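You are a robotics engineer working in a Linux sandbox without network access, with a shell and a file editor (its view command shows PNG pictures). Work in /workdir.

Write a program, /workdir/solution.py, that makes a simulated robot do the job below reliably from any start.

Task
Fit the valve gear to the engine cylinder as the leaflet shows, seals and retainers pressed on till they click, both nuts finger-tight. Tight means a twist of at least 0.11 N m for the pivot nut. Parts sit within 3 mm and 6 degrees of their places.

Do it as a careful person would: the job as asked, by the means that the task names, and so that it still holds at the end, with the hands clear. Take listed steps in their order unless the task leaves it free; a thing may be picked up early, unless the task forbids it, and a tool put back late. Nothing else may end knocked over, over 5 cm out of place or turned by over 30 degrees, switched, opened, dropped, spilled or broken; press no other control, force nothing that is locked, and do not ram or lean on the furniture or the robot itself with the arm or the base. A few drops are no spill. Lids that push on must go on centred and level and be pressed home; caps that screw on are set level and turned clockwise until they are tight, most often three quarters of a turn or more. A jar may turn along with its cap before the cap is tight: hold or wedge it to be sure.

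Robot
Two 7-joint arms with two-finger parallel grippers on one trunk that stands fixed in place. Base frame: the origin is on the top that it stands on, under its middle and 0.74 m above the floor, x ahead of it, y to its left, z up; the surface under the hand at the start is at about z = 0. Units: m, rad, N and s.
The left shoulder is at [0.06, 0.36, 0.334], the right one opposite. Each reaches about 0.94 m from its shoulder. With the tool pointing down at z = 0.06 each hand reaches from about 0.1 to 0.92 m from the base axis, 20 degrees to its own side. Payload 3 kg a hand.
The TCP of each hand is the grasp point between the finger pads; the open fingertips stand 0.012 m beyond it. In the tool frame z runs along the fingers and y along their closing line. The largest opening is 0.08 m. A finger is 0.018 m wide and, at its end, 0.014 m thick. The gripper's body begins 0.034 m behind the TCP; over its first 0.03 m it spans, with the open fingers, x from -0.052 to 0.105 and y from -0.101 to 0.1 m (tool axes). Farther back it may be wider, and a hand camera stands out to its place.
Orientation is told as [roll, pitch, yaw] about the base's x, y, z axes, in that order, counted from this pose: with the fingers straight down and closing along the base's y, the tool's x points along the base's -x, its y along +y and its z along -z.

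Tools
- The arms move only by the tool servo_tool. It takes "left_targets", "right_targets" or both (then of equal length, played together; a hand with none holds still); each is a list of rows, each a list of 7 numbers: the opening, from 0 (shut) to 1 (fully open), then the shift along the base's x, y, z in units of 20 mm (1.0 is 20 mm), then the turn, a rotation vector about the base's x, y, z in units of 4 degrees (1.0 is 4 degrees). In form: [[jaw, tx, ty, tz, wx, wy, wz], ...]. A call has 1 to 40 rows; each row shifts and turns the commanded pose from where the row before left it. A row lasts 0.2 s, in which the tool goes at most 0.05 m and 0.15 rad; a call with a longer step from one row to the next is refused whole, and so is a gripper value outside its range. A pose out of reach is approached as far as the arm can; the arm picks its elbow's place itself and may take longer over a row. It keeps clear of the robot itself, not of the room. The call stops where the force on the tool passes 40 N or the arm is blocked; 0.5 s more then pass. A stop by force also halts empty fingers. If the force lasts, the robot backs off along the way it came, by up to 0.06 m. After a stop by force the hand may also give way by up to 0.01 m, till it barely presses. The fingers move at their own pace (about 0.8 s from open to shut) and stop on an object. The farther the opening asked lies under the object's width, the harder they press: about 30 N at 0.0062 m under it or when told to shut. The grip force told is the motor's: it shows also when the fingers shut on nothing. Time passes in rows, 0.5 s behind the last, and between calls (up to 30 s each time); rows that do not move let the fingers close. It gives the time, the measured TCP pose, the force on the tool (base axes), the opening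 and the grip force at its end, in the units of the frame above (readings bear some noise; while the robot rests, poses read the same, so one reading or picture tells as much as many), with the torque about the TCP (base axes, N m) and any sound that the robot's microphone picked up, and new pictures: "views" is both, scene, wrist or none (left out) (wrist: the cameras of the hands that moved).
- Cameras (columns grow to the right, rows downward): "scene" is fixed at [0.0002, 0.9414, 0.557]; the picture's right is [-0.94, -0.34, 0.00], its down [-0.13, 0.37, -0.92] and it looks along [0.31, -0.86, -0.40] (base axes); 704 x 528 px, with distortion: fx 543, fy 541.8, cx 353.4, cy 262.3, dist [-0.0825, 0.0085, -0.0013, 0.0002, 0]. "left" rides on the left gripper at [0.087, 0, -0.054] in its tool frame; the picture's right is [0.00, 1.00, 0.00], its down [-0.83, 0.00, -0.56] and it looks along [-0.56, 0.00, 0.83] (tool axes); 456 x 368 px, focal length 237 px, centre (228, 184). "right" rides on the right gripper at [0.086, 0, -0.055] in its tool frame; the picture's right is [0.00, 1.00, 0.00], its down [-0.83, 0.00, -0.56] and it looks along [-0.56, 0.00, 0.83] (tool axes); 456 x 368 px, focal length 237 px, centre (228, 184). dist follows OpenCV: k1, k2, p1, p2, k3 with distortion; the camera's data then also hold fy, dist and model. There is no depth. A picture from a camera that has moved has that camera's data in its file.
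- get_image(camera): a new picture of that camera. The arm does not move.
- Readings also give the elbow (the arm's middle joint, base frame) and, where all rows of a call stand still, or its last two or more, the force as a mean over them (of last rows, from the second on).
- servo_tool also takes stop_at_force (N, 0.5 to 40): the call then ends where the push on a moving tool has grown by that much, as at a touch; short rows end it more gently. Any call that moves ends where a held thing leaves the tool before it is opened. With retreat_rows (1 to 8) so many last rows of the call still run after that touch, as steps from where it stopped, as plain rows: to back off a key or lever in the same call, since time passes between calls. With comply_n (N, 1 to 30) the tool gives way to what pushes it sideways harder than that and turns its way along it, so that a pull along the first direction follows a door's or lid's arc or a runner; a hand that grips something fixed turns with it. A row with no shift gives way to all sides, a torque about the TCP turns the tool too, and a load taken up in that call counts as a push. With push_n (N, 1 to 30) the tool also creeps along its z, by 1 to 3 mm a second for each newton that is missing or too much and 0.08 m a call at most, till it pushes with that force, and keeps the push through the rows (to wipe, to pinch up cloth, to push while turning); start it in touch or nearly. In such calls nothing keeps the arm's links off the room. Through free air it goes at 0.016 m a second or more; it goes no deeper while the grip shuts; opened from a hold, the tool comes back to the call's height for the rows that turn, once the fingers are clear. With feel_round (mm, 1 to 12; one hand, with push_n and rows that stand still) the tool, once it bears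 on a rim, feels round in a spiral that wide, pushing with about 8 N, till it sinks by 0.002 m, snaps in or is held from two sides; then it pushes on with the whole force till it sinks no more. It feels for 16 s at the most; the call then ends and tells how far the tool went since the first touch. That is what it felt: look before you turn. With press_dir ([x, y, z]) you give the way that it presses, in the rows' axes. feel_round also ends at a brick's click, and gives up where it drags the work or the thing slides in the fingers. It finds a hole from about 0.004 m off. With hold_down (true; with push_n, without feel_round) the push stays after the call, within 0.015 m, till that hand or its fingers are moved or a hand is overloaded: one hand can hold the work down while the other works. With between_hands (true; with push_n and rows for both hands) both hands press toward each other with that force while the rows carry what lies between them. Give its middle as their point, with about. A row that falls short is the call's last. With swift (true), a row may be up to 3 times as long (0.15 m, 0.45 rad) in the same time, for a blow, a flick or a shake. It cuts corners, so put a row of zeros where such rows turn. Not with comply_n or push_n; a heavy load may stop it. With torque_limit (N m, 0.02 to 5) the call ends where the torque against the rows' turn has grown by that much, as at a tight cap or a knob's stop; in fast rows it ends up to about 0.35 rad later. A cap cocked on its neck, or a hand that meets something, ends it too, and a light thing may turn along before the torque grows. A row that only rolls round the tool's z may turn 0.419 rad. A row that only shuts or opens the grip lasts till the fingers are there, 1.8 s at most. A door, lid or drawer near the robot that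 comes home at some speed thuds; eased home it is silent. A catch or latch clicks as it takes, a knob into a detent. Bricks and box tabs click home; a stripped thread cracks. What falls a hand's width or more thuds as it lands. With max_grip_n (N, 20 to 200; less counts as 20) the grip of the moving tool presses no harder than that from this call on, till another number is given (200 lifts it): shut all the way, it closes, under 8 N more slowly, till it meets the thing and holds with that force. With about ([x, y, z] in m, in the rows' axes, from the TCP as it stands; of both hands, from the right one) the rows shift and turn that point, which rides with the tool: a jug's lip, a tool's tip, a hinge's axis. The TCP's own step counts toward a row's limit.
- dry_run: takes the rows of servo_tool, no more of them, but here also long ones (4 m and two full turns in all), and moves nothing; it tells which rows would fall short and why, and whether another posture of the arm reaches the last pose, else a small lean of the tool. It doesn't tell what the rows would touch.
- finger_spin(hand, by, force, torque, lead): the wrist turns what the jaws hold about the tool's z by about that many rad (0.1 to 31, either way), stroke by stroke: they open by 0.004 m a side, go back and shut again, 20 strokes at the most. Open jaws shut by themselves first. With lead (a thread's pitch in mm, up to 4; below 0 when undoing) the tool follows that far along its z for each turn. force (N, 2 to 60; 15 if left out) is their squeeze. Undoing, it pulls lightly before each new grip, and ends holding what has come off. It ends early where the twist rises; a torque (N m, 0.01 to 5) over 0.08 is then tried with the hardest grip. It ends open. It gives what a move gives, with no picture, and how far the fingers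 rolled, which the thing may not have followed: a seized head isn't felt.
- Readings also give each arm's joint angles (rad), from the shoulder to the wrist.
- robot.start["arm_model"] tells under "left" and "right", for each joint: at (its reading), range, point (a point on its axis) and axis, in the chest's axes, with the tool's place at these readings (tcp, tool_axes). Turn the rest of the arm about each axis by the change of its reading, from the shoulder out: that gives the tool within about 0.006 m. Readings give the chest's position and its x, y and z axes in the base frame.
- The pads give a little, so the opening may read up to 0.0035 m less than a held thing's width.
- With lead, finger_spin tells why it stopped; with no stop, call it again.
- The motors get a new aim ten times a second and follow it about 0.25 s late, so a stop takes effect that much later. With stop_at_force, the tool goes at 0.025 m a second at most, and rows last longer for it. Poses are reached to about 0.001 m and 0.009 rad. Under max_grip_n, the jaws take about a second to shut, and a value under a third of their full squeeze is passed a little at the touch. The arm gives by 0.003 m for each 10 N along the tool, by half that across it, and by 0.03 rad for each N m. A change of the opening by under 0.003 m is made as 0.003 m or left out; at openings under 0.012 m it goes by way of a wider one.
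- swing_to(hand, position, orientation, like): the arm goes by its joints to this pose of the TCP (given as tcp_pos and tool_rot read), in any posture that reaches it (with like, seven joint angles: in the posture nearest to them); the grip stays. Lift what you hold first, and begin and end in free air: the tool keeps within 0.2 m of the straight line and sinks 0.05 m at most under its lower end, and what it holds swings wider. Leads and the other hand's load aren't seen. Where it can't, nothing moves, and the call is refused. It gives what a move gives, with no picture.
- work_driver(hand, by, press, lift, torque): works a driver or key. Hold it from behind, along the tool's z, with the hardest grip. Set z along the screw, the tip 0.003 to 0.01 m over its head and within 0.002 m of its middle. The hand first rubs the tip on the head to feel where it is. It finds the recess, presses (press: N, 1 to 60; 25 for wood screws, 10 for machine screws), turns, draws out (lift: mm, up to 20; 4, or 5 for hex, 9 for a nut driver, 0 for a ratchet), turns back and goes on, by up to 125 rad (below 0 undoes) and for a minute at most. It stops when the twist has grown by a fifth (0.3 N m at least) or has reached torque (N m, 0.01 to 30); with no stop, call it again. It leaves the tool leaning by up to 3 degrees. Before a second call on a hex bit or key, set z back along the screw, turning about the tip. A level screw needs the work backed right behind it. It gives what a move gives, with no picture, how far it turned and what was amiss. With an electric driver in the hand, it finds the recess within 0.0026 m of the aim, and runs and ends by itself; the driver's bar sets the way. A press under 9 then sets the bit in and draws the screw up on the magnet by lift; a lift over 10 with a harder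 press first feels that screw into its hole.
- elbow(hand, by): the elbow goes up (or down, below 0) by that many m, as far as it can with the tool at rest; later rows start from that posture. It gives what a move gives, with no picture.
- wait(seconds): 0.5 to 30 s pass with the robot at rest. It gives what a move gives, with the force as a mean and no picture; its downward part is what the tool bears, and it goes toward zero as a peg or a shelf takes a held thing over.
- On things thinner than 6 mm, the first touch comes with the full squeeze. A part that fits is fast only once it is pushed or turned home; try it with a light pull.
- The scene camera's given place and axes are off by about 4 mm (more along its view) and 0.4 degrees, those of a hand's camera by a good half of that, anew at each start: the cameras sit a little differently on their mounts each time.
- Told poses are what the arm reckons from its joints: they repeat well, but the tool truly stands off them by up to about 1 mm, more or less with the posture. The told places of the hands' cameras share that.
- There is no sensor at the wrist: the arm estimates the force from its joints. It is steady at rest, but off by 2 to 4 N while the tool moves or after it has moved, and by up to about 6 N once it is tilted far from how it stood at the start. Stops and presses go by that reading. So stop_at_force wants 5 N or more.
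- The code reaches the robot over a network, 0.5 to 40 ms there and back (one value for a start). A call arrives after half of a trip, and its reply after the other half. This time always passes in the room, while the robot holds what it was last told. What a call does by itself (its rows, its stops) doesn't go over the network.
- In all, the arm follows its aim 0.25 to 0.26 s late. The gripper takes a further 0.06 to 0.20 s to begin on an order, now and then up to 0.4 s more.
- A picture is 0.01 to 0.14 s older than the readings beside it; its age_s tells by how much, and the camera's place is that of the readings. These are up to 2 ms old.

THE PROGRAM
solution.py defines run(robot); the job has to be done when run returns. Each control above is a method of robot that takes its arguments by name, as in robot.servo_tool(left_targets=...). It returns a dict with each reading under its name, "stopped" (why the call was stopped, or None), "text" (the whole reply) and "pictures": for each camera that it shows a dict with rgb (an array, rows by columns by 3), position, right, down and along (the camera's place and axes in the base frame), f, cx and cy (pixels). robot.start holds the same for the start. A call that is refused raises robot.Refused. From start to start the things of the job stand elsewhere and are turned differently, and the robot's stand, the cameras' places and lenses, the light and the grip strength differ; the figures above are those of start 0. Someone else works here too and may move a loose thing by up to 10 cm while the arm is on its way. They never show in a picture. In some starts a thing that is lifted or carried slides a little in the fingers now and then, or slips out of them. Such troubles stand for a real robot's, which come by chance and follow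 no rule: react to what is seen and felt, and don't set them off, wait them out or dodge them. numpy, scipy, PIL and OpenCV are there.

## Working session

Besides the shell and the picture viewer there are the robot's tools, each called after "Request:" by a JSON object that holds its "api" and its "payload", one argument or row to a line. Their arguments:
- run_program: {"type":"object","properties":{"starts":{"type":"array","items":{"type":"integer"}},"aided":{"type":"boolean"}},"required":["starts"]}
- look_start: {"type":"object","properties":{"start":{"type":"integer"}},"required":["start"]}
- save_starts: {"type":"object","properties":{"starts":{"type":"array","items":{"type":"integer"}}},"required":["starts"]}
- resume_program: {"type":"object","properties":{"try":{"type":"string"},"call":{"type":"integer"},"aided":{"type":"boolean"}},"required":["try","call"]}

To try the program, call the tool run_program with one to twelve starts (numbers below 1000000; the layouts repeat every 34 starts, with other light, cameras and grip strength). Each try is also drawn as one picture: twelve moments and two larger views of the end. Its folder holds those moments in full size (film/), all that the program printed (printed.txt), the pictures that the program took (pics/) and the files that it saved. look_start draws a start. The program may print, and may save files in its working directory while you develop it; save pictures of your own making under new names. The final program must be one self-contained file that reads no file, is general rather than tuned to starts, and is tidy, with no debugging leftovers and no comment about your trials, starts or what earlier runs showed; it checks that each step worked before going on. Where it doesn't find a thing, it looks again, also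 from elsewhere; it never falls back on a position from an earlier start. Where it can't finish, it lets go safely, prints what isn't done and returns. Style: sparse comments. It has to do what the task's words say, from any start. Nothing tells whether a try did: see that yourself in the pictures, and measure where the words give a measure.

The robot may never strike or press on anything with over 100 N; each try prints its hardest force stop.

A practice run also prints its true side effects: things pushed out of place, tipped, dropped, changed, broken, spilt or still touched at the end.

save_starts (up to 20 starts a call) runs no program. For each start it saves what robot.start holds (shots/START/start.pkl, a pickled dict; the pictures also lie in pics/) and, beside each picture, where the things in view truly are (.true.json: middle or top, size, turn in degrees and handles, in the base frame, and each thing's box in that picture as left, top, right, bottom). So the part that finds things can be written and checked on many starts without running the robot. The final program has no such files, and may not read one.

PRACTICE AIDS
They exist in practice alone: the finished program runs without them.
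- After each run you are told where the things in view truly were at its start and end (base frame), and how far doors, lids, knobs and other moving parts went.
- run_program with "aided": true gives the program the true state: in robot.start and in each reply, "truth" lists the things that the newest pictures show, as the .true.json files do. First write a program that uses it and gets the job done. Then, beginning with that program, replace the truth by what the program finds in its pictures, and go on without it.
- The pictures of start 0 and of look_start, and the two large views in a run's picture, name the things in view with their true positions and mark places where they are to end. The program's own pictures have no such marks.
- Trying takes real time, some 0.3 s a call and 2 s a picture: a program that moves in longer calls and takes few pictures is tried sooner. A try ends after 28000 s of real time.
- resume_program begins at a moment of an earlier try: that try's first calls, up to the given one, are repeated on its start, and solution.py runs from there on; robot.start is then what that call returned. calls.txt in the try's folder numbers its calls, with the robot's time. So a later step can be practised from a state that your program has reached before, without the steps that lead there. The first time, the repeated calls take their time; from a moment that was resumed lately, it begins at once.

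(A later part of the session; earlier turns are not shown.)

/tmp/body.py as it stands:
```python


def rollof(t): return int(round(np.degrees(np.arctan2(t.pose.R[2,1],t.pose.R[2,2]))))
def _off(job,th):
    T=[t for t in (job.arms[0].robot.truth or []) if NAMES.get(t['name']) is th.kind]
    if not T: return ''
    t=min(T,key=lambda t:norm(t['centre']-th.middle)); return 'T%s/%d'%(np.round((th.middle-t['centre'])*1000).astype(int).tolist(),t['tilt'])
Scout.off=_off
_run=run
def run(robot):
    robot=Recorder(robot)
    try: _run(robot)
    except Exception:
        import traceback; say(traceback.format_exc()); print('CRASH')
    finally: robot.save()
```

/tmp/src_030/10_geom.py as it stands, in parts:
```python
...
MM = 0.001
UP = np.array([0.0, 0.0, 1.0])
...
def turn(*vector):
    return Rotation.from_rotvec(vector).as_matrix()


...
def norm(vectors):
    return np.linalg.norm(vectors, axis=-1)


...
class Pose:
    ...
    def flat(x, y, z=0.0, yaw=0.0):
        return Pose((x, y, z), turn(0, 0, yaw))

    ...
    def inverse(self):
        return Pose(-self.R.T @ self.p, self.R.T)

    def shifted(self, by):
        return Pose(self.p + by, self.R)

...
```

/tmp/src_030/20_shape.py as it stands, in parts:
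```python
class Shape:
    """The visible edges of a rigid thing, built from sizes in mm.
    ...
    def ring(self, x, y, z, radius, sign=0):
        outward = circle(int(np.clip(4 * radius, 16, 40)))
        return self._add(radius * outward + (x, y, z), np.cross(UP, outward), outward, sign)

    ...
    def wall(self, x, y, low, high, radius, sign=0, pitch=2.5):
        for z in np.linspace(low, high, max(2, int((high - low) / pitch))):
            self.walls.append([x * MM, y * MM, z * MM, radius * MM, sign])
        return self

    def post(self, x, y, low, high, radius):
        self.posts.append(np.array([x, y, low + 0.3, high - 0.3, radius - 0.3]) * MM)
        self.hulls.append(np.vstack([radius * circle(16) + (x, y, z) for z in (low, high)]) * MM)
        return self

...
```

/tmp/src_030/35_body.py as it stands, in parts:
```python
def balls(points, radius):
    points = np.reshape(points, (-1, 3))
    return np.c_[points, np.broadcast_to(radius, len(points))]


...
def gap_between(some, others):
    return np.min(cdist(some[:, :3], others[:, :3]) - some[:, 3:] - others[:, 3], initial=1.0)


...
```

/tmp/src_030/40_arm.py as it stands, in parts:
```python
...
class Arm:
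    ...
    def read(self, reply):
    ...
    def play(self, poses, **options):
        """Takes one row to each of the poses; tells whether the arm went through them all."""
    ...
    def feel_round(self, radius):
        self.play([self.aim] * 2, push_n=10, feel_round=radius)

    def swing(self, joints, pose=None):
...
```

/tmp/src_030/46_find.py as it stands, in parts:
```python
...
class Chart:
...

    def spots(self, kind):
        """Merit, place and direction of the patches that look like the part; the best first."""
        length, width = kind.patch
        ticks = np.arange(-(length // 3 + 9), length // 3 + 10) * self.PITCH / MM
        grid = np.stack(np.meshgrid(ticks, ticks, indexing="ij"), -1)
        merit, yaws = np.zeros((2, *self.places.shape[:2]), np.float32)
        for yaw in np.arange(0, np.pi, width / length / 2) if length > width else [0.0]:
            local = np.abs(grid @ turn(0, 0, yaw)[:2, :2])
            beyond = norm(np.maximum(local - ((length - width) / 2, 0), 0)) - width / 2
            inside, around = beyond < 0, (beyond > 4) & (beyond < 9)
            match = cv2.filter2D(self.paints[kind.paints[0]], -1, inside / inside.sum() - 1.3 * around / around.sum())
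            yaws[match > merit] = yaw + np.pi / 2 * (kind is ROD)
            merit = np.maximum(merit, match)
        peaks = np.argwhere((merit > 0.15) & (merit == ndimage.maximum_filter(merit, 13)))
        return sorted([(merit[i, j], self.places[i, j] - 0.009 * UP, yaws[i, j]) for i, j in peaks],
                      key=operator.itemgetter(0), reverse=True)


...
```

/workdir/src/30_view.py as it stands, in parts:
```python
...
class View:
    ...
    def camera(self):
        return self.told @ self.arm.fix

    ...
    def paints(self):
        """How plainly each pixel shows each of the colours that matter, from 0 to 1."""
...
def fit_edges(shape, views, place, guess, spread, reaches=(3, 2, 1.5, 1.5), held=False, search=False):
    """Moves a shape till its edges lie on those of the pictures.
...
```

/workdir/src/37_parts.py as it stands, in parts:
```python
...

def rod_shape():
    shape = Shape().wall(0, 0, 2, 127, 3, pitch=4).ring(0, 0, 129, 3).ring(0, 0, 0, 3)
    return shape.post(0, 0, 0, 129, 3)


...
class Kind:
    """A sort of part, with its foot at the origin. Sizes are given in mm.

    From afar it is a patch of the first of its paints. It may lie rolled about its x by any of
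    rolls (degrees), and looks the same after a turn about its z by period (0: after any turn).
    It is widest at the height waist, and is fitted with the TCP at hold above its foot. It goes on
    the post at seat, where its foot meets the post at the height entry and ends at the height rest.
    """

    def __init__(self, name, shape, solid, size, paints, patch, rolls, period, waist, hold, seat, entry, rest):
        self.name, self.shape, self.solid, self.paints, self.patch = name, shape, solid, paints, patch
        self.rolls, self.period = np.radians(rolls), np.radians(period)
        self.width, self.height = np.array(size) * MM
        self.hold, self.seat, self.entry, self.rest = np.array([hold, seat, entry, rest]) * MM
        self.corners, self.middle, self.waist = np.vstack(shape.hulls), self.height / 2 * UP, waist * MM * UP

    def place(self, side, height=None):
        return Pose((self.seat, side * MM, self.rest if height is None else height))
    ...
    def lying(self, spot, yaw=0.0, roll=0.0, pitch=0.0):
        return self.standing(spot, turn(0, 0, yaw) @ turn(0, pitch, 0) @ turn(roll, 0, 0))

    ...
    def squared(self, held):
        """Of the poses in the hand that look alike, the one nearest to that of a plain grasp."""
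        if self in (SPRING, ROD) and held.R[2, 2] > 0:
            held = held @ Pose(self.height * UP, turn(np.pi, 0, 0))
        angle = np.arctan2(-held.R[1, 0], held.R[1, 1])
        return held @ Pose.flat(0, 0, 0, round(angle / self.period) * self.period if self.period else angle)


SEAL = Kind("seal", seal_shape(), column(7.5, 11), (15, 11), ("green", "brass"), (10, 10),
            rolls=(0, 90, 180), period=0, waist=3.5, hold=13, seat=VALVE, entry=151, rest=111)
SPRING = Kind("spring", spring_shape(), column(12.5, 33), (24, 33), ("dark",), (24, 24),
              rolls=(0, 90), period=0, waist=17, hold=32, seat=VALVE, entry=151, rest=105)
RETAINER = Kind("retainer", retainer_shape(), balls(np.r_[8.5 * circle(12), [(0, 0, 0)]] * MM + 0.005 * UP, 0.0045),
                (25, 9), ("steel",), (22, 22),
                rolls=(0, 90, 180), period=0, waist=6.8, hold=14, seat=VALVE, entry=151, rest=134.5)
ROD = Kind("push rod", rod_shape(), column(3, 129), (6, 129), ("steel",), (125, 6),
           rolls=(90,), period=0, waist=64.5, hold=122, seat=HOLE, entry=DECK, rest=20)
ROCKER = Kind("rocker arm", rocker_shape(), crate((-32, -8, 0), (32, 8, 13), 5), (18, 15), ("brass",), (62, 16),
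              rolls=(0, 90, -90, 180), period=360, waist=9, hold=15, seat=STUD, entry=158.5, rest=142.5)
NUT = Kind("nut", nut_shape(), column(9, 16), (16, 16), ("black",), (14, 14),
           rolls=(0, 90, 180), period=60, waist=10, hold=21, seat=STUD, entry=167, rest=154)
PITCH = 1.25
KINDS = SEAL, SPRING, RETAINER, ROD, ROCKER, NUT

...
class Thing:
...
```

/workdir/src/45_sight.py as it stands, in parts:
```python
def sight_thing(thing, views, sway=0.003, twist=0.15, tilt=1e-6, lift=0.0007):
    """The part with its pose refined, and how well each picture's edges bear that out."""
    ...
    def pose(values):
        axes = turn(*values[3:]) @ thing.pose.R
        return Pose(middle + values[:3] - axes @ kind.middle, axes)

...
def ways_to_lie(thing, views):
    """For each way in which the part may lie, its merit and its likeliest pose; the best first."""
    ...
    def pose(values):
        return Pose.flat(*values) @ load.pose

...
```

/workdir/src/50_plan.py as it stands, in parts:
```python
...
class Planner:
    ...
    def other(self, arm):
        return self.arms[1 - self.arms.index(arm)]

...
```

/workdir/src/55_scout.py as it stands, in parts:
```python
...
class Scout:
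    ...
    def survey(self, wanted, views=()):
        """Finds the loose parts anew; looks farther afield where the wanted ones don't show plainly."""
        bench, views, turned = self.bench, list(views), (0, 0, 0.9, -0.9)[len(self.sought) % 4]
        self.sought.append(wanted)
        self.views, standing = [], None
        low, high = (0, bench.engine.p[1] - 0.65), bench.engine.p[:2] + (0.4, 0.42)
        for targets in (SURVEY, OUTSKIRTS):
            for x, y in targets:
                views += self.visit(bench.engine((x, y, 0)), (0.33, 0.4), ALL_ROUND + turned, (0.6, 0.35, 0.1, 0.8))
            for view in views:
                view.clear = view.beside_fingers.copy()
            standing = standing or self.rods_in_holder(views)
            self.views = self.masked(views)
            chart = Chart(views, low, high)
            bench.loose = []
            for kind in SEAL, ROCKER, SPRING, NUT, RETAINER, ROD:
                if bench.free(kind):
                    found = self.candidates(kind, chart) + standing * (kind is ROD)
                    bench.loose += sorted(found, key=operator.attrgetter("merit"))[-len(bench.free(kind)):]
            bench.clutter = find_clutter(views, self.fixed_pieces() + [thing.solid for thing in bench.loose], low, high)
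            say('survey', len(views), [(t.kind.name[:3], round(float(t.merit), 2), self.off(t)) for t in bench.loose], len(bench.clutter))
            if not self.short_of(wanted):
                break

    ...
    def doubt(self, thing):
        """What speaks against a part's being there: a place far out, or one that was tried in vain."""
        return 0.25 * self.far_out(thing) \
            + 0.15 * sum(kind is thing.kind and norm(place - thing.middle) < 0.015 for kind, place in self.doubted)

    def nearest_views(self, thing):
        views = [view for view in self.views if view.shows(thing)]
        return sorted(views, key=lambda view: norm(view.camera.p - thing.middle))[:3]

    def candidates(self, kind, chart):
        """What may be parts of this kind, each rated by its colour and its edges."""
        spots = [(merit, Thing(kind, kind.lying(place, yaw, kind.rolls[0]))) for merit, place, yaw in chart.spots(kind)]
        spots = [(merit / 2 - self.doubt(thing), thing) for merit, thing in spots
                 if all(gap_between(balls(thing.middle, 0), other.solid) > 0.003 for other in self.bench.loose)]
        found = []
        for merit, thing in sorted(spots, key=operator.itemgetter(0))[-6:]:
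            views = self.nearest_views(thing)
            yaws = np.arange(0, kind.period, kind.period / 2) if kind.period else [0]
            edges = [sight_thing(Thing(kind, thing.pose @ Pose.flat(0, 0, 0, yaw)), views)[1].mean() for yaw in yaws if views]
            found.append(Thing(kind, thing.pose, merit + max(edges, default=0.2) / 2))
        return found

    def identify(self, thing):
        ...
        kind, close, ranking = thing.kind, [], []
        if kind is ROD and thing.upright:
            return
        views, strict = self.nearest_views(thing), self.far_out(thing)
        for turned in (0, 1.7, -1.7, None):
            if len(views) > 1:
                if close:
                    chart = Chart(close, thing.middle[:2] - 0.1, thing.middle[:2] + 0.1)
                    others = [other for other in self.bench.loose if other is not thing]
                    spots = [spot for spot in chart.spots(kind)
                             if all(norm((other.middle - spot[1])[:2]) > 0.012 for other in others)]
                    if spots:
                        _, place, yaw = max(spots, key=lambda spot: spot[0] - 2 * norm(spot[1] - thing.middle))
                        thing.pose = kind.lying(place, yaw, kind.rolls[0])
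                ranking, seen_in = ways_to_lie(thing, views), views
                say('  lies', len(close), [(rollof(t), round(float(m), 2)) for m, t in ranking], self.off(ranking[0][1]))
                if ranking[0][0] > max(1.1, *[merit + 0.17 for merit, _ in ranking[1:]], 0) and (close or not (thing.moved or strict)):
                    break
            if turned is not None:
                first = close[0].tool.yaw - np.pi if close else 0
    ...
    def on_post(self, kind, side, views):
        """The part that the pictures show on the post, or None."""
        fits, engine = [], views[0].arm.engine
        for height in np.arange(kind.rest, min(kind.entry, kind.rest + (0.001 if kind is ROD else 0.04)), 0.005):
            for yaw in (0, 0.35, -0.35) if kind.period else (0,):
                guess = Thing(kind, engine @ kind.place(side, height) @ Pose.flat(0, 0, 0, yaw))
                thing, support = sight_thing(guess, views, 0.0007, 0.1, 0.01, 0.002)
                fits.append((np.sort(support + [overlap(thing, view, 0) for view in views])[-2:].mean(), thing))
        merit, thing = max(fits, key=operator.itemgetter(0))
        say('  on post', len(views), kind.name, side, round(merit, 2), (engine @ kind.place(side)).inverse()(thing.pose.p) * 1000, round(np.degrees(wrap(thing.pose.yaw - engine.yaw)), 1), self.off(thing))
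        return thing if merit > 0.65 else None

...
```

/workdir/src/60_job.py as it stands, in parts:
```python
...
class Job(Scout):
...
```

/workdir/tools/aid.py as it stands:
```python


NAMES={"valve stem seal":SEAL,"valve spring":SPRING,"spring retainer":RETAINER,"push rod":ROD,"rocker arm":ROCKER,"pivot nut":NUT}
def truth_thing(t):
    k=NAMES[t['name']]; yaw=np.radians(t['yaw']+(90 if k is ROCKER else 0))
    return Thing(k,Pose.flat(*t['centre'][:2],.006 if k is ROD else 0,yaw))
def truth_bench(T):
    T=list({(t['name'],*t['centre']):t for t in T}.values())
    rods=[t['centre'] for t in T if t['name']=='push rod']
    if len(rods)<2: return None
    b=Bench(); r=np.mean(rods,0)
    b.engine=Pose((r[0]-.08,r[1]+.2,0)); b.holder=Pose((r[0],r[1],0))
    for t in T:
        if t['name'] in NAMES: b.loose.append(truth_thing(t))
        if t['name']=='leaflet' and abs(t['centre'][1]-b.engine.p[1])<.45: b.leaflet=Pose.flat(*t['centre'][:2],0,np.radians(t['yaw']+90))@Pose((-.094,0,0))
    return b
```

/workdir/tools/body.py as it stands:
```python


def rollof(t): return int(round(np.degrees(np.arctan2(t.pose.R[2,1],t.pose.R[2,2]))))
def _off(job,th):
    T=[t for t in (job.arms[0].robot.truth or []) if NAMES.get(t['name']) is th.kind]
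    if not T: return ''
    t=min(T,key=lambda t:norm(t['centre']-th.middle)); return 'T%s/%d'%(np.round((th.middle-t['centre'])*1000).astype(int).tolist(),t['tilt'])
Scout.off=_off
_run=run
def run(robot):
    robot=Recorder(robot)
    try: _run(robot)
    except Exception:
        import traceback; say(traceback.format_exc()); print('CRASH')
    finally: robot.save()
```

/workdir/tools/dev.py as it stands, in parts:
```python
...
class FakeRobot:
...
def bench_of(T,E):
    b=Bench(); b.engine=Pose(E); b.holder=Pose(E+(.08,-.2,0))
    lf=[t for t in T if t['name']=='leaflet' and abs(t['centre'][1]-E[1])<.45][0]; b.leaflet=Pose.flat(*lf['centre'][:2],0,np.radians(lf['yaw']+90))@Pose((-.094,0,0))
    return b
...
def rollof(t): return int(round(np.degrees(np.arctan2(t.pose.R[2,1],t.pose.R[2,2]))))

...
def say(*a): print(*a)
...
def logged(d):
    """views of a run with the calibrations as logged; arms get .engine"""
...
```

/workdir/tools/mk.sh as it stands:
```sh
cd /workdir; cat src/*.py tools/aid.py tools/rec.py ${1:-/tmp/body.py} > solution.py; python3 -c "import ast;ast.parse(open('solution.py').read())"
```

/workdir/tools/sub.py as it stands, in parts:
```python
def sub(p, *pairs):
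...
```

```bash
cd /workdir; cp -r src /tmp/src_031; cat tools/sub.py; cat /tmp/c5.py; cat > /tmp/e1.py <<'E'
exec(open('tools/sub.py').read())
sub('src/46_find.py',
('''    def spots(self, kind):
        """Merit, place and direction of the patches that look like the part; the best first."""''',
'''    def spots(self, kind, others):
        """Merit, place and direction of the patches that look like the part, apart from the others."""'''),
('''            match = cv2.filter2D(self.paints[kind.paints[0]], -1, inside / inside.sum() - 1.3 * around / around.sum())
''','''            kernel = inside / inside.sum() - 1.3 * around / around.sum()
            match = np.max([share * cv2.filter2D(self.paints[name], -1, kernel)
                            for name, share in zip(kind.paints, (1, 0.8))], 0)
'''),
('''        return sorted([(merit[i, j], self.places[i, j] - 0.009 * UP, yaws[i, j]) for i, j in peaks],
                      key=operator.itemgetter(0), reverse=True)
''','''        return [(merit[i, j], self.places[i, j] - 0.009 * UP, yaws[i, j]) for i, j in peaks
                if all(gap_between(balls(self.places[i, j], 0), other.solid) > 0.003 for other in others)]
'''))
sub('src/55_scout.py',
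("for kind in SEAL, ROCKER, SPRING, NUT, RETAINER, ROD:","for kind in ROCKER, SEAL, SPRING, NUT, RETAINER, ROD:"),
('''        spots = [(merit, Thing(kind, kind.lying(place, yaw, kind.rolls[0]))) for merit, place, yaw in chart.spots(kind)]
        spots = [(merit / 2 - self.doubt(thing), thing) for merit, thing in spots
                 if all(gap_between(balls(thing.middle, 0), other.solid) > 0.003 for other in self.bench.loose)]
        found = []
        for merit, thing in sorted(spots, key=operator.itemgetter(0))[-6:]:
            views = self.nearest_views(thing)
            yaws = np.arange(0, kind.period, kind.period / 2) if kind.period else [0]
            edges = [sight_thing(Thing(kind, thing.pose @ Pose.flat(0, 0, 0, yaw)), views)[1].mean() for yaw in yaws if views]
            found.append(Thing(kind, thing.pose, merit + max(edges, default=0.2) / 2))
        return found
''','''        found = [Thing(kind, kind.lying(place, yaw, kind.rolls[0]), merit / 2)
                 for merit, place, yaw in chart.spots(kind, self.bench.loose)]
        for thing in found:
            thing.merit -= self.doubt(thing)
        found = sorted(found, key=operator.attrgetter("merit"))[-6:]
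        for thing in found:
            views = self.nearest_views(thing)
            alike = [thing.pose, thing.pose @ (Pose.flat(0, 0, 0, kind.period / 2) if kind.period else kind.upturned)]
            thing.merit += max(sight_thing(Thing(kind, pose), views)[1].mean() for pose in alike) / 2 if views else 0.1
        return found
'''),
('''                    others = [other for other in self.bench.loose if other is not thing]
                    spots = [spot for spot in chart.spots(kind)
                             if all(norm((other.middle - spot[1])[:2]) > 0.012 for other in others)]
''','''                    spots = chart.spots(kind, [other for other in self.bench.loose if other is not thing])
'''),
('''        fits, engine = [], views[0].arm.engine
        for height in np.arange(kind.rest, min(kind.entry, kind.rest + (0.001 if kind is ROD else 0.04)), 0.005):
''','''        fits, engine = [], views[0].arm.engine
        if kind is ROD:
            rod = Thing(ROD, engine @ ROD.place(side))
            support = fit_edges(ROD_END, views, lambda values, view: view.camera.inverse() @ rod.pose.shifted(values),
                                np.zeros(3), (5e-4, 5e-4, 0.001), search=True)[1]
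            say('  rod end', side, support)
            return rod if np.sort(support)[-2:].mean() > 0.45 else None
        for height in np.arange(kind.rest, kind.entry, 0.005):
'''))
sub('src/37_parts.py',
('''def rod_shape():
    shape = Shape().wall(0, 0, 2, 127, 3, pitch=4).ring(0, 0, 129, 3).ring(0, 0, 0, 3)
    return shape.post(0, 0, 0, 129, 3)
''','''def rod_shape():
    shape = Shape().wall(0, 0, 2, 127, 3, pitch=4).ring(0, 0, 129, 3).ring(0, 0, 0, 3)
    return shape.post(0, 0, 0, 129, 3)
'''),
('''self.height / 2 * UP, waist * MM * UP
''','''self.height / 2 * UP, waist * MM * UP
        self.upturned = Pose(self.height * UP, turn(np.pi, 0, 0))
'''),
("held = held @ Pose(self.height * UP, turn(np.pi, 0, 0))","held = held @ self.upturned"),
("PITCH = 1.25\n","ROD_END = Shape().wall(0, 0, 89, 128, 3, pitch=2).ring(0, 0, 129, 3).post(0, 0, 0, 129, 3)\nPITCH = 1.25\n"),
("From afar it is a patch of the first of its paints.","From afar it is a patch of one of its paints."))
sub('src/40_arm.py',
('''        self.play([self.aim] * 2, push_n=10, feel_round=radius)
''','''        """Only with the hand about upright: in a leaning one the part would swivel."""
        if self.aim.R[2, 2] < -0.85:
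            self.play([self.aim] * 2, push_n=10, feel_round=radius, press_dir=[0, 0, -1])
'''))
E
python3 /tmp/e1.py
```

```text
def sub(p, *pairs):
    s=open(p).read()
    for a,b in pairs:
        if isinstance(a,tuple):
            i=s.index(a[0]); j=s.index(a[1],i) if a[1] else len(s); s=s[:i]+b+s[j:]
        else:
            assert a in s,(p,a); s=s.replace(a,b)
    open(p,'w').write(s)
exec(open('/workdir/tools/dev.py').read())
import time,resource
bad=0
for fn in sorted(glob.glob('/tmp/sets/*.pkl'))[::int(sys.argv[1])]:
    job,V,T=load_set(fn); job.visit=lambda *a,**k:[]; job.short_of=lambda k:False
    _s=say; say=lambda *a:0; t=time.time(); job.survey(SEAL,V); say=_s
    out=[]
    for th in job.bench.loose:
        ok=any(NAMES.get(t['name']) is th.kind and norm(t['centre']-th.middle)<.012 for t in T)
        if ok!=(th.merit>PLAIN): out.append((th.kind.name,ok,round(float(th.merit),2),(th.middle-job.bench.engine.p)[:2].round(2)))
    miss=[t['name'] for t in T if t['name'] in NAMES and t['centre'][2]<.03 and not any(norm(t['centre']-th.middle)<.012 for th in job.bench.loose)]
    C=job.bench.clutter; near=C[C[:,1]>job.bench.engine.p[1]-.38]
    print(fn[10:-4],out,miss,len(near),(near[:,:2].mean(0)-job.bench.engine.p[:2]).round(2) if len(near) else '','%.0fs'%(time.time()-t),resource.getrusage(0).ru_maxrss//1000)
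```

```bash
cd /workdir; ls /tmp/sets | wc -l; cat > /tmp/t5.py <<'E'
exec(open('/workdir/tools/dev.py').read())
for s,c,lo in ((34,(.332,.332,.006),200),(36,(.312,.336,.006),110),(39,(.288,-.126,.006),102)):
    arms,V,log,E=logged(f'/workdir/runs/031_start{s}')
    T=[t for v in V[:14] for t in v.truth]
    for a in (lo,lo+40):
        job=Job(FakeRobot(0)); job.bench=job.planner.bench=bench_of(T,E); job.visit=lambda *a,**k:[]; job.short_of=lambda k:False
        W=[v for v in V if a<v.i<a+40 and v.camera.p[2]>.25][:9]
        _s=say; say=lambda *a:0; job.survey(SEAL,W); say=_s
        print(s,len(W),[(round(float(t.merit),2),(t.middle*1000).round(),round(1000*norm(t.middle-c))) for t in job.bench.loose if t.kind is SEAL])
        th=min([t for t in job.bench.loose if t.kind is SEAL],key=lambda t:norm(t.middle-c))
        print('   ',[(rollof(t),round(float(m),2)) for m,t in ways_to_lie(th,job.nearest_views(th))])
E
OMP_NUM_THREADS=1 python3 /tmp/t5.py & OMP_NUM_THREADS=1 python3 /tmp/c5.py 1 | cut -c1-200; wait
```

```text
30
34 9 [(0.42, array([236., 198.,   6.]), 165), (0.62, array([333., 331.,   6.]), 1)]
    [(180, 1.1), (99, 0.89), (0, 0.51)]
34 9 [(0.43, array([236., 198.,   6.]), 165), (0.57, array([333., 330.,   6.]), 2)]
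    [(180, 1.01), (90, 0.76), (0, 0.56)]
36 9 [(0.62, array([312., 336.,   6.]), 1), (0.76, array([242.,   6.,   6.]), 337)]
    [(-180, 1.17), (90, 0.89), (0, 0.53)]
36 5 [(0.65, array([312., 336.,   6.]), 1), (0.72, array([242.,   6.,   6.]), 337)]
    [(180, 1.23), (90, 1.0), (0, 0.63)]
39 9 [(0.68, array([ 288., -125.,    6.]), 2), (0.83, array([272., 396.,   6.]), 522)]
    [(-180, 1.31), (90, 0.94), (0, 0.83)]
39 4 [(0.67, array([ 288., -123.,    6.]), 3), (0.82, array([272., 396.,   6.]), 522)]
    [(180, 1.34), (90, 1.03), (-6, 0.6)]
024_35_4 [] [] 0  9s 291
024_41_194 [] [] 203 [0.37 0.37] 10s 295
024_41_4 [] [] 24 [0.36 0.41] 10s 297
024_41_524 [('seal', False, 0.51, array([ 0.15, -0.29]))] [] 17 [ 0.13 -0.19] 6s 297
024_41_60 [] ['valve stem seal'] 171 [0.36 0.37] 10s 297
024_41_724 [] [] 0  6s 297
025_71_304 [] [] 72 [0.37 0.4 ] 7s 297
025_71_4 [] [] 72 [0.35 0.26] 8s 297
025_73_203 [('seal', False, 0.56, array([-0.05, -0.37]))] [] 166 [0.36 0.39] 7s 297
025_73_4 [] [] 109 [0.37 0.37] 8s 297
025_74_164 [] [] 45 [0.34 0.29] 10s 297
025_74_3 [] [] 136 [0.36 0.29] 8s 297
025_76_4 [] [] 230 [ 0.38 -0.03] 9s 297
025_77_313 [] [] 298 [0.36 0.31] 6s 297
025_77_4 [] [] 84 [0.38 0.37] 7s 297
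025_77_407 [('rocker arm', True, 0.33, array([-0.06, -0.4 ]))] [] 62 [0.38 0.34] 9s 297
025_78_122 [] [] 285 [0.35 0.39] 10s 297
025_78_4 [] [] 36 [0.35 0.41] 8s 297
025_78_401 [] [] 13 [ 0.39 -0.09] 10s 297
025_79_226 [('seal', False, 0.55, array([-0.1 , -0.12]))] [] 0  9s 306
025_79_268 [('seal', False, 0.5, array([-0.12, -0.22])), ('seal', False, 0.54, array([-0.1 , -0.12]))] [] 61 [0.39 0.38] 8s 306
025_79_3 [] [] 0  9s 306
025_80_4 [] [] 3 [ 0.19 -0.14] 6s 306
025_80_67 [] [] 7 [ 0.13 -0.2 ] 5s 306
025_81_3 [] [] 60 [0.37 0.38] 6s 306
025_82_138 [] [] 235 [0.36 0.37] 8s 306
025_82_201 [] [] 0  8s 306
025_82_273 [('seal', False, 0.54, array([-0.13, -0.25]))] [] 0  9s 306
025_82_321 [] [] 267 [0.36 0.36] 6s 306
025_82_4 [] [] 60 [0.36 0.39] 9s 306
```

```bash
cd /workdir; cat tools/drop.py tools/body.py | sed 's/^_run=run/_run=drops((SEAL,SPRING,ROCKER,NUT))/' > /tmp/drop.py; sh tools/mk.sh /tmp/drop.py
```

```text
(no output)
```

Request:
{"api": "run_program", "payload": {
  "starts": [34,36,39,40],
  "aided": true
}}

```text
start 34: the program ran to its end; ended at 12056 s after 2266 calls; force stops 18, the hardest at 59 N; side effects: none; picture: runs/032_start34/film.png
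truly, at the start (base frame, m): valve spring middle [0.284, 0.213, 0.017], turned -29.0 degrees; push rod middle [0.42, -0.096, 0.071], turned -90.0 degrees; rocker arm middle [0.209, 0.189, 0.007], turned 110.0 degrees; valve spring middle [0.458, 0.091, 0.017], turned 137.0 degrees; push rod middle [0.42, -0.144, 0.071], turned -90.0 degrees; rocker arm middle [0.285, -0.171, 0.007], turned -77.0 degrees; valve stem seal middle [0.142, 0.178, 0.006], turned 137.0 degrees; spring retainer middle [0.387, 0.339, 0.005], turned 29.0 degrees; pivot nut middle [0.397, -0.223, 0.008], turned 70.0 degrees; valve stem seal middle [0.444, 0.185, 0.006], turned 10.0 degrees; spring retainer middle [0.279, 0.166, 0.005], turned 3.0 degrees; pivot nut middle [0.61, -0.07, 0.008], turned 98.0 degrees; leaflet middle [0.607, 0.227, 0.133], turned -89.0 degrees
truly, at the end (base frame, m): valve spring middle [0.371, -0.135, 0.012], turned 37.0 degrees; rocker arm middle [0.339, 0.101, 0.15], turned -96.0 degrees; valve spring middle [0.366, 0.059, 0.122], turned -74.0 degrees; rocker arm middle [0.34, 0.059, 0.15], turned -90.0 degrees; spring retainer middle [0.366, 0.101, 0.139], turned 77.0 degrees; pivot nut middle [0.34, 0.101, 0.162], turned 114.0 degrees; spring retainer middle [0.366, 0.059, 0.139], turned 86.0 degrees; pivot nut middle [0.34, 0.059, 0.162], turned 72.0 degrees; gear cover middle [0.395, -0.85, 0.023], turned -90.0 degrees; cluster gear middle [0.265, -0.81, 0.016], turned -90.0 degrees; leaflet middle [0.624, -0.65, 0.133], turned -90.0 degrees; gear case middle [0.295, -0.65, 0.036], turned -90.0 degrees
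Stopped the spring would not go on
Stopped the nut would not go on

start 36: the program ran to its end; ended at 2518 s after 1324 calls; force stops 0; side effects: none; picture: runs/032_start36/film.png
truly, at the start (base frame, m): valve spring middle [0.205, 0.056, 0.017], turned -165.0 degrees; push rod middle [0.42, -0.096, 0.071], turned -90.0 degrees; rocker arm middle [0.233, 0.205, 0.007], turned 101.0 degrees; valve spring middle [0.382, 0.218, 0.017], turned -10.0 degrees; push rod middle [0.42, -0.144, 0.071], turned -90.0 degrees; rocker arm middle [0.299, -0.211, 0.007], turned 175.0 degrees; valve stem seal middle [0.241, 0.005, 0.006], turned 149.0 degrees; spring retainer middle [0.367, 0.262, 0.005], turned 90.0 degrees; pivot nut middle [0.25, -0.103, 0.008], turned -6.0 degrees; valve stem seal middle [0.345, 0.193, 0.006], turned -4.0 degrees; spring retainer middle [0.147, 0.225, 0.005], turned -169.0 degrees; pivot nut middle [0.318, -0.061, 0.008], turned 134.0 degrees; leaflet middle [0.609, 0.073, 0.133], turned -89.0 degrees
truly, at the end (base frame, m): valve spring middle [0.366, 0.058, 0.122], turned -116.0 degrees; push rod middle [0.315, 0.059, 0.085], turned -91.0 degrees; rocker arm middle [0.339, 0.101, 0.15], turned -91.0 degrees; valve spring middle [0.366, 0.101, 0.122], turned 135.0 degrees; push rod middle [0.315, 0.101, 0.085], turned -91.0 degrees; rocker arm middle [0.339, 0.059, 0.15], turned -91.0 degrees; spring retainer middle [0.366, 0.101, 0.139], turned 91.0 degrees; pivot nut middle [0.34, 0.059, 0.162], turned 115.0 degrees; valve stem seal middle [0.366, 0.101, 0.117], turned -81.0 degrees; spring retainer middle [0.366, 0.059, 0.139], turned 99.0 degrees; pivot nut middle [0.34, 0.101, 0.162], turned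 81.0 degrees; gear cover middle [0.395, -0.85, 0.023], turned -90.0 degrees; cluster gear middle [0.265, -0.81, 0.016], turned -90.0 degrees; leaflet middle [0.624, -0.65, 0.133], turned -90.0 degrees; gear case middle [0.295, -0.65, 0.036], turned -90.0 degrees

start 39: the program ran to its end; ended at 2865 s after 1499 calls; force stops 0; side effects: none; picture: runs/032_start39/film.png
truly, at the start (base frame, m): valve spring middle [0.301, 0.277, 0.017], turned -40.0 degrees; push rod middle [0.42, -0.096, 0.071], turned -90.0 degrees; rocker arm middle [0.316, -0.274, 0.007], turned -55.0 degrees; valve spring middle [0.306, -0.053, 0.017], turned -47.0 degrees; push rod middle [0.42, -0.144, 0.071], turned -90.0 degrees; rocker arm middle [0.476, 0.168, 0.007], turned -46.0 degrees; spring retainer middle [0.37, -0.051, 0.005], turned 116.0 degrees; pivot nut middle [0.221, -0.014, 0.008], turned 2.0 degrees; valve stem seal middle [0.272, 0.395, 0.006], turned -75.0 degrees; spring retainer middle [0.369, 0.332, 0.005], turned 71.0 degrees; pivot nut middle [0.173, -0.056, 0.008], turned -38.0 degrees; leaflet middle [0.62, 0.18, 0.133], turned -90.0 degrees
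truly, at the end (base frame, m): valve spring middle [0.366, 0.059, 0.122], turned -126.0 degrees; push rod middle [0.314, 0.101, 0.085], turned -92.0 degrees; rocker arm middle [0.339, 0.101, 0.15], turned -90.0 degrees; valve spring middle [0.366, 0.101, 0.122], turned -167.0 degrees; push rod middle [0.315, 0.059, 0.085], turned -89.0 degrees; rocker arm middle [0.34, 0.059, 0.15], turned -90.0 degrees; spring retainer middle [0.366, 0.059, 0.139], turned -20.0 degrees; pivot nut middle [0.34, 0.059, 0.162], turned 73.0 degrees; valve stem seal middle [0.366, 0.101, 0.117], turned -97.0 degrees; spring retainer middle [0.366, 0.101, 0.139], turned 73.0 degrees; pivot nut middle [0.34, 0.101, 0.162], turned -64.0 degrees; gear cover middle [0.395, -0.85, 0.023], turned -90.0 degrees; leaflet middle [0.624, -0.65, 0.133], turned -90.0 degrees; gear case middle [0.295, -0.65, 0.036], turned -90.0 degrees

start 40: the program ran to its end; ended at 2314 s after 1199 calls; force stops 0; side effects: none; picture: runs/032_start40/film.png
truly, at the start (base frame, m): valve spring middle [0.405, -0.034, 0.017], turned 51.0 degrees; push rod middle [0.42, -0.096, 0.071], turned -90.0 degrees; rocker arm middle [0.449, 0.117, 0.007], turned 38.0 degrees; valve spring middle [0.345, -0.023, 0.017], turned -68.0 degrees; push rod middle [0.42, -0.144, 0.071], turned -90.0 degrees; rocker arm middle [0.273, -0.123, 0.007], turned -116.0 degrees; valve stem seal middle [0.424, 0.265, 0.006], turned -138.0 degrees; spring retainer middle [0.196, 0.086, 0.005], turned 42.0 degrees; pivot nut middle [0.069, -0.105, 0.008], turned 54.0 degrees; pivot nut middle [0.119, 0.024, 0.008], turned 161.0 degrees; leaflet middle [0.61, 0.128, 0.133], turned -85.0 degrees; input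 shaft middle [0.425, -0.375, 0.052], turned -90.0 degrees
truly, at the end (base frame, m): valve spring middle [0.367, 0.101, 0.122], turned 108.0 degrees; push rod middle [0.315, 0.059, 0.085], turned -90.0 degrees; rocker arm middle [0.339, 0.059, 0.15], turned -90.0 degrees; valve spring middle [0.366, 0.059, 0.122], turned 165.0 degrees; push rod middle [0.314, 0.101, 0.085], turned -90.0 degrees; rocker arm middle [0.339, 0.101, 0.15], turned -90.0 degrees; spring retainer middle [0.366, 0.101, 0.139], turned 43.0 degrees; pivot nut middle [0.34, 0.101, 0.162], turned 72.0 degrees; spring retainer middle [0.366, 0.059, 0.139], turned -117.0 degrees; pivot nut middle [0.34, 0.059, 0.162], turned 6.0 degrees; gear cover middle [0.395, -0.85, 0.023], turned -90.0 degrees; cluster gear middle [0.265, -0.81, 0.016], turned -90.0 degrees; leaflet middle [0.624, -0.65, 0.133], turned -90.0 degrees; gear case middle [0.295, -0.65, 0.036], turned -90.0 degrees
```

```bash
cd /workdir; python3 tools/sum.py 032 | cut -c1-170 | awk 'NR<=60'; for s in 36 39 40; do python3 tools/sum.py 032 $s | cut -c1-150; done
```

```text
== 34 L0 2266 calls 12056.4 s surveys 28 staged 7 Stopped the spring would not go on | Stopped the nut would n
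   14 seal -21 r | !! 75 ['heard: thud']
   16 seal -21 r | dropped on purpose [0.4  0.28 0.11]
   61 seal 21 le | !! 232 ['heard: thud']
   63 seal 21 le | dropped on purpose [0.4  0.28 0.11]
   108 spring -21 | dropped on purpose [ 0.26 -0.1   0.11]
   119 spring -21 | the fingers did not close on the spring [ 0.31 -0.16  0.02]
   129 spring -21 | the fingers did not close on the spring [ 0.31 -0.15  0.02]
   133 spring -21 | on post 3 spring -21 0.36 [-0.2   0.04 -1.03] -0.0 T[-91, -32, 104]/0
   134 spring -21 | on post 3 spring 21 0.29 [-0.05 -0.15 -0.52] -0.0 T[-91, 9, 104]/0
   157 spring 21  | the fingers did not close on the spring [ 0.31 -0.15  0.02]
   167 spring 21  | the fingers did not close on the spring [ 0.31 -0.16  0.02]
   171 spring 21  | on post 3 spring 21 0.36 [0.29 0.17 1.45] -0.0 T[1, 42, 1]/0
   179 spring 21  | the fingers did not close on the spring [ 0.31 -0.16  0.02]
   193 spring 21  | on post 3 spring 21 0.35 [0.05 0.8  5.93] -0.0 T[1, 42, 6]/0
   211 spring 21  | the fingers did not close on the spring [ 0.3  -0.16  0.02]
   215 spring 21  | on post 3 spring 21 0.34 [0.3  0.03 0.92] -0.0 T[1, 42, 1]/0
   250 retainer - | !! 973 swing_to ['stopped (right hand): the force on the tool passed its limit at 40 N (the readings are from after the 
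   251 retainer - | !! 974 swing_to ['stopped (right hand): the force on the tool passed its limit at 45 N (the readings are from after the 
   254 retainer - | the arm can't get there [ 0.33 -0.1   0.04] stopped (right hand): the force on the tool passed its limit
   258 retainer - | !! 977 swing_to ['stopped (right hand): the force on the tool passed its limit at 40 N (the readings are from after the 
   259 retainer - | !! 978 swing_to ['stopped (right hand): the force on the tool passed its limit at 40 N (the readings are from after the 
   262 retainer - | the arm can't get there [ 0.36 -0.1   0.05] stopped (right hand): the force on the tool passed its limit
   270 retainer - | the arm can't get there [ 0.36 -0.1   0.05] stopped (right hand): the force on the tool passed its limit
   286 retainer - | the retainer is no longer there [0.28 0.18 0.05]
   364 rocker arm | dropped on purpose [ 0.28 -0.12  0.09]
   376 rocker arm | SLIP [ 0.33 -0.03  0.23]
   411 rocker arm | !! 1391 ['heard: thud']
   413 rocker arm | dropped on purpose [0.38 0.28 0.12]
   438 nut -21 le | !! 1464 ['heard: thud']
   440 nut -21 le | dropped on purpose [ 0.34 -0.18  0.15]
   446 nut -21 le | no nut lies where one seemed to [ 0.34 -0.17  0.22]
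   449 nut -21 le | on post 3 nut -21 0.4 [ 0.07  0.1  -2.27] 19.7 T[1, 214, 152]/90
   450 nut -21 le | on post 3 nut 21 0.45 [ 0.1  -0.47 -2.9 ] -0.7 T[1, 255, 152]/90
   485 nut 21 lef | !! 1643 ['heard: thud']
   487 nut 21 lef | dropped on purpose [0.38 0.28 0.13]
   512 nut 21 rig | the nut is not home [0.34 0.1  0.2 ]
   513 nut 21 rig | on post 3 nut 21 1.07 [ 0.31  0.19 -1.22] 25.6 T[1, 0, -2]/180
   515 nut 21 rig | regrip 0.0173
   524 nut 21 rig | the nut is not home [0.34 0.1  0.2 ]
   525 nut 21 rig | on post 3 nut 21 1.03 [-0.54 -0.2  -1.48] -17.8 T[0, 0, -2]/177
   527 nut 21 rig | regrip 0.0153
== 36 L2 1324 calls 2518.0 s surveys 14 staged 9 
   13 seal -21 l | SLIP [ 0.28 -0.03  0.24]
   74 seal 21 le | dropped on purpose [0.4  0.38 0.09]
   101 spring -21 | dropped on purpose [ 0.2  -0.06  0.11]
   137 spring 21  | dropped on purpose [0.4  0.36 0.11]
   196 retainer 2 | no push rod lies where one seemed to [ 0.68 -0.22  0.21]
   202 retainer 2 | no push rod lies where one seemed to [0.68 0.47 0.22]
   240 rocker arm | dropped on purpose [0.38 0.28 0.11]
   278 rocker arm | dropped on purpose [0.38 0.28 0.09]
   303 nut -21 le | !! 954 ['heard: thud']
   305 nut -21 le | dropped on purpose [ 0.3  -0.12  0.12]
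   317 nut -21 le | SLIP [ 0.32 -0.16  0.03]
   339 nut -21 le | SLIP [ 0.34 -0.18  0.14]
   376 nut 21 lef | !! 1229 ['heard: thud']
   378 nut 21 lef | dropped on purpose [ 0.3  -0.12  0.15]
== 39 L5 1492 calls 2864.9 s surveys 17 staged 10 
   25 seal -21 l | dropped on purpose [ 0.28 -0.12  0.11]
   71 seal 21 ri | SLIP [0.33 0.36 0.22]
== 36 L2 1324 calls 2518.0 s surveys 14 staged 9 
   13 seal -21 l | SLIP [ 0.28 -0.03  0.24]
   74 seal 21 le | dropped on purpose [0.4  0.38 0.09]
   101 spring -21 | dropped on purpose [ 0.2  -0.06  0.11]
   137 spring 21  | dropped on purpose [0.4  0.36 0.11]
   196 retainer 2 | no push rod lies where one seemed to [ 0.68 -0.22  0.21]
   202 retainer 2 | no push rod lies where one seemed to [0.68 0.47 0.22]
   240 rocker arm | dropped on purpose [0.38 0.28 0.11]
   278 rocker arm | dropped on purpose [0.38 0.28 0.09]
   303 nut -21 le | !! 954 ['heard: thud']
   305 nut -21 le | dropped on purpose [ 0.3  -0.12  0.12]
   317 nut -21 le | SLIP [ 0.32 -0.16  0.03]
   339 nut -21 le | SLIP [ 0.34 -0.18  0.14]
   376 nut 21 lef | !! 1229 ['heard: thud']
   378 nut 21 lef | dropped on purpose [ 0.3  -0.12  0.15]
== 39 L5 1492 calls 2864.9 s surveys 17 staged 10 
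   25 seal -21 l | dropped on purpose [ 0.28 -0.12  0.11]
   71 seal 21 ri | SLIP [0.33 0.36 0.22]
   81 seal 21 ri | the arm can't get there [0.28 0.38 0.21]
   91 seal 21 le | SLIP [0.4  0.29 0.16]
   112 seal 21 le | !! 377 ['heard: thud']
   114 seal 21 le | dropped on purpose [0.4  0.28 0.11]
   124 seal 21 ri | !! 420 ['the right wrist leant on something, up to 46 N', 'stopped in row 6 (right hand): the arm was blocked (hand on s
   150 spring -21 | !! 494 ['heard: thud']
   152 spring -21 | dropped on purpose [ 0.28 -0.12  0.14]
   174 spring -21 | SLIP [ 0.28 -0.13  0.15]
   213 spring 21  | !! 679 ['heard: thud']
   215 spring 21  | dropped on purpose [ 0.28 -0.12  0.15]
   240 retainer - | SLIP [ 0.37 -0.05  0.14]
   294 push rod - | no push rod lies where one seemed to [ 0.68 -0.25  0.22]
   300 push rod - | no push rod lies where one seemed to [ 0.68 -0.2   0.22]
   326 rocker arm | dropped on purpose [ 0.3  -0.12  0.13]
   364 rocker arm | dropped on purpose [ 0.3  -0.12  0.07]
   390 nut -21 le | !! 1235 ['heard: thud']
   392 nut -21 le | dropped on purpose [ 0.3  -0.12  0.11]
   414 nut -21 le | SLIP [ 0.31 -0.14  0.16]
   439 nut 21 lef | !! 1381 ['heard: thud']
   441 nut 21 lef | dropped on purpose [ 0.32 -0.14  0.12]
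== 40 L6 1198 calls 2314.3 s surveys 11 staged 9 
   13 seal -21 l | !! 63 ['heard: thud']
   15 seal -21 l | dropped on purpose [0.38 0.3  0.14]
   42 seal 21 ri | !! 147 ['heard: thud']
   44 seal 21 ri | dropped on purpose [0.38 0.3  0.1 ]
   99 spring -21 | !! 346 ['heard: thud']
   101 spring -21 | dropped on purpose [0.38 0.3  0.13]
   123 spring -21 | SLIP [0.38 0.3  0.11]
   150 spring 21  | dropped on purpose [0.38 0.3  0.13]
   231 rocker arm | SLIP [ 0.3  -0.12  0.15]
   277 rocker arm | dropped on purpose [ 0.3  -0.12  0.07]
   302 nut -21 le | !! 924 ['heard: thud']
   304 nut -21 le | dropped on purpose [ 0.3  -0.12  0.14]
   325 nut -21 le | SLIP [ 0.33 -0.18  0.1 ]
   345 nut 21 rig | !! 1044 dry_run ["right hand would fall short: row 1, 2, 3, 4, 5, 6 (row 1: the arm would meet the robot's body; short b
   346 nut 21 rig | the arm can't get there [ 0.07 -0.11  0.23]
   366 nut 21 lef | !! 1101 ['heard: thud']
   368 nut 21 lef | dropped on purpose [ 0.3  -0.12  0.13]
```

```bash
cd /workdir; sed -n '108,130p;150,158p;225,270p' runs/032_start34/log.txt | cut -c1-190; grep -n '' runs/032_start34/calls.txt | sed -n 965,976p
```

```text
TROUBLE dropped on purpose [ 0.26 -0.1   0.11] 
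  holder [  79.44 -200.15   -0.37] [([0.44, 0.53]), ([0.26, 0.45])]
survey 6 [('roc', 0.67, 'T[-1, 0, 0]/0'), ('roc', 0.7, 'T[3, 0, 0]/0'), ('spr', 0.5, 'T[1, 0, -1]/0'), ('spr', 0.55, 'T[0, -3, 5]/90'), ('nut', 0.57, 'T[2, -2, -1]/0'), ('nut', 0.68, 'T[1, -
survey 14 [('roc', 0.74, 'T[0, 0, 0]/0'), ('roc', 0.83, 'T[3, 0, 0]/0'), ('spr', 0.52, 'T[0, -3, 5]/90'), ('spr', 0.6, 'T[1, -1, -1]/0'), ('nut', 0.55, 'T[1, -1, -1]/0'), ('nut', 0.71, 'T[1,
  lies 0 [(90, 1.19), (-11, 0.86)] T[1, -1, 0]/90
  support spring 0 1.19 0.5681856216722218
spring -21 left False [ -21.48 -224.5    11.25] 90 lean -0.27
  see [ 0.47  0.16 -0.19] [0.67] 0.67 T[2, -1, 0]/90
  see [-0.21  0.35  0.43] [0.52 0.61] 0.8 T[2, 0, 0]/90
  see [-0.25  0.06  1.01] [0.53 0.65 0.79] 0.6 T[1, 0, 1]/90
  grip 0.0401 0.0234 [ -0.61 -20.03  -0.96]
TROUBLE the fingers did not close on the spring [ 0.31 -0.16  0.02] 
  holder [  80.16 -200.03   -0.16] [([0.46, 0.5 ]), ([0.48, 0.5 ])]
survey 6 [('roc', 0.76, 'T[0, 2, 0]/0'), ('roc', 0.82, 'T[3, 0, 0]/0'), ('spr', 0.52, 'T[1, -2, 5]/90'), ('spr', 0.66, 'T[1, 0, -1]/0'), ('nut', 0.58, 'T[2, -1, -1]/0'), ('nut', 0.74, 'T[2, 
  lies 0 [(90, 1.27), (0, 0.84)] T[0, 0, 0]/90
  support spring 0 1.27 0.6380725420600186
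spring -21 left False [ -17.7  -220.82   11.28] 90 lean 0.90
  see [-0.72  1.38  0.01] [0.6] 0.73 T[-1, 1, 0]/90
  see [ 0.38 -0.17 -0.09] [0.56 0.53] 0.66 T[0, 1, 0]/90
  see [ 0.23  0.22 -0.04] [0.51 0.55 0.45] 0.57 T[0, 1, 0]/90
  grip 0.0401 0.0234 [ -0.06 -19.99  -0.14]
TROUBLE the fingers did not close on the spring [ 0.31 -0.15  0.02] 
  holder [  80.   -199.74   -0.48] [([0.49, 0.5 ]), ([0.43, 0.46])]
  lies 0 [(90, 1.26), (-3, 0.96)] T[0, 0, -1]/90
  support spring 0 1.26 0.6405541626697664
spring 21 right False [ -23.39 -229.18   10.85] 90 lean 0.90
  see [-0.44  0.84  0.01] [0.55] 0.72 T[0, 1, -1]/90
  see [-0.08  0.08  0.13] [0.64 0.47] 0.71 T[0, 1, -1]/90
  see [-0.32  0.03  0.42] [0.54 0.44 0.42] 0.62 T[0, 1, 0]/90
  grip 0.0401 0.0234 [ -0.08 -11.16  -0.73]
TROUBLE the fingers did not close on the spring [ 0.31 -0.15  0.02] 
  holder [  80.58 -199.89   -0.87] [([0.48, 0.48]), ([0.46, 0.5 ])]
survey 6 [('roc', 0.78, 'T[0, 1, 0]/0'), ('roc', 0.82, 'T[3, 0, 0]/0'), ('spr', 0.48, 'T[1, -1, 5]/90'), ('nut', 0.6, 'T[2, -1, -1]/0'), ('nut', 0.68, 'T[4, -1, -1]/0'), ('ret', 0.69, 'T[-2,
survey 14 [('roc', 0.73, 'T[2, 1, 0]/0'), ('roc', 0.84, 'T[3, 0, 0]/0'), ('spr', 0.48, 'T[1, -1, 5]/90'), ('nut', 0.66, 'T[2, 1, -1]/0'), ('nut', 0.71, 'T[2, -1, -1]/0'), ('ret', 0.69, 'T[0,
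  on post 3 spring 21 0.37 [ 0.06  0.11 -0.64] -0.0 T[1, 42, -1]/0
  lies 0 [(90, 1.25), (-4, 0.86)] T[1, -1, 0]/90
  support spring 0 1.25 0.5826828817044379
spring 21 right False [ -32.12 -238.71   11.33] 90 lean 0.90
  see [-1.39  1.05  0.03] [0.62] 0.72 T[-1, 0, 0]/90
  see [ 0.12 -0.12  0.07] [0.66 0.63] 0.72 T[-1, 0, 0]/90
  see [-0.09 -0.02 -0.08] [0.66 0.61 0.53] 0.63 T[-1, 0, 0]/90
  grip 0.0398 0.0234 [  0.04 -11.5   -0.48]
TROUBLE the fingers did not close on the spring [ 0.29 -0.16  0.02] 
  holder [  80.07 -199.87   -0.13] [([0.53, 0.53]), ([0.45, 0.48])]
survey 6 [('roc', 0.76, 'T[1, 1, 0]/0'), ('roc', 0.81, 'T[3, 0, 0]/0'), ('spr', 0.5, 'T[2, -2, 5]/90'), ('nut', 0.57, 'T[2, -1, -1]/0'), ('nut', 0.74, 'T[4, -1, -1]/0'), ('ret', 0.7, 'T[0, 0
  lies 0 [(90, 1.32), (0, 0.86)] T[0, -1, 0]/90
  support spring 0 1.32 0.6624378023755871
spring 21 right False [ -34.77 -239.14   11.17] 90 lean 0.76
  see [-0.8   1.04 -0.01] [0.56] 0.68 T[-1, 0, 0]/90
  see [ 0.01 -0.02 -0.08] [0.57 0.53] 0.71 T[-1, 0, 0]/90
  see [ 0.06  0.1  -0.26] [0.59 0.53 0.36] 0.64 T[-1, 0, -1]/90
  grip 0.0388 0.0234 [  0.11 -17.57  -0.08]
TROUBLE the fingers did not close on the spring [ 0.29 -0.17  0.02] 
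GAVE UP spring
  lies 0 [(0, 1.3), (179, 0.94), (90, 0.87)] T[0, 0, -1]/0
  support retainer 0 1.3 0.5435156905885329
retainer -21 right False [-61.43  86.35   3.92] 0 lean -0.40
   !! 973 swing_to ['stopped (right hand): the force on the tool passed its limit at 40 N (the readings are from after the stop); the commanded pose is']
   !! 974 swing_to ['stopped (right hand): the force on the tool passed its limit at 45 N (the readings are from after the stop); the commanded pose is']
   !! 975 swing_to ['stopped (right hand): the force on the tool passed its limit at 58 N (the readings are from after the stop); the commanded pose is']
   !! 976 swing_to ['stopped (right hand): the force on the tool passed its limit at 59 N (the readings are from after the stop); the commanded pose is']
TROUBLE the arm can't get there [ 0.33 -0.1   0.04] stopped (right hand): the force on the tool passed its limit
  lies 0 [(0, 1.29), (179, 0.94), (90, 0.86)] T[0, 0, -1]/0
  support retainer 0 1.29 0.537390350083228
retainer -21 left False [-61.44  86.36   3.95] 0 lean -0.35
   !! 977 swing_to ['stopped (right hand): the force on the tool passed its limit at 40 N (the readings are from after the stop); the commanded pose is']
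   !! 978 swing_to ['stopped (right hand): the force on the tool passed its limit at 40 N (the readings are from after the stop); the commanded pose is']
   !! 979 swing_to ['stopped (right hand): the force on the tool passed its limit at 40 N (the readings are from after the stop); the commanded pose is']
   !! 980 swing_to ['stopped (right hand): the force on the tool passed its limit at 40 N (the readings are from after the stop); the commanded pose is']
TROUBLE the arm can't get there [ 0.36 -0.1   0.05] stopped (right hand): the force on the tool passed its limit
  lies 0 [(0, 1.3), (-176, 0.99), (90, 0.86)] T[0, 0, -1]/0
  support retainer 0 1.3 0.5385739260475617
retainer -21 left False [-61.42  86.35   3.94] 0 lean -0.35
   !! 981 swing_to ['stopped (right hand): the force on the tool passed its limit at 40 N (the readings are from after the stop); the commanded pose is']
   !! 982 swing_to ['stopped (right hand): the force on the tool passed its limit at 41 N (the readings are from after the stop); the commanded pose is']
   !! 983 swing_to ['stopped (right hand): the force on the tool passed its limit at 40 N (the readings are from after the stop); the commanded pose is']
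   !! 984 swing_to ['stopped (right hand): the force on the tool passed its limit at 43 N (the readings are from after the stop); the commanded pose is']
TROUBLE the arm can't get there [ 0.36 -0.1   0.05] stopped (right hand): the force on the tool passed its limit
965:965 1674.1 s get_image
966:966 1675.9 s servo_tool
967:967 1677.5 s servo_tool
968:968 1677.5 s get_image
969:969 1679.3 s servo_tool
970:970 1680.6 s servo_tool
971:971 1680.6 s get_image
972:972 1686.2 s servo_tool
973:973 1687.8 s servo_tool
974:974 1692.7 s swing_to
975:975 1693.9 s swing_to
976:976 1695.0 s swing_to
```

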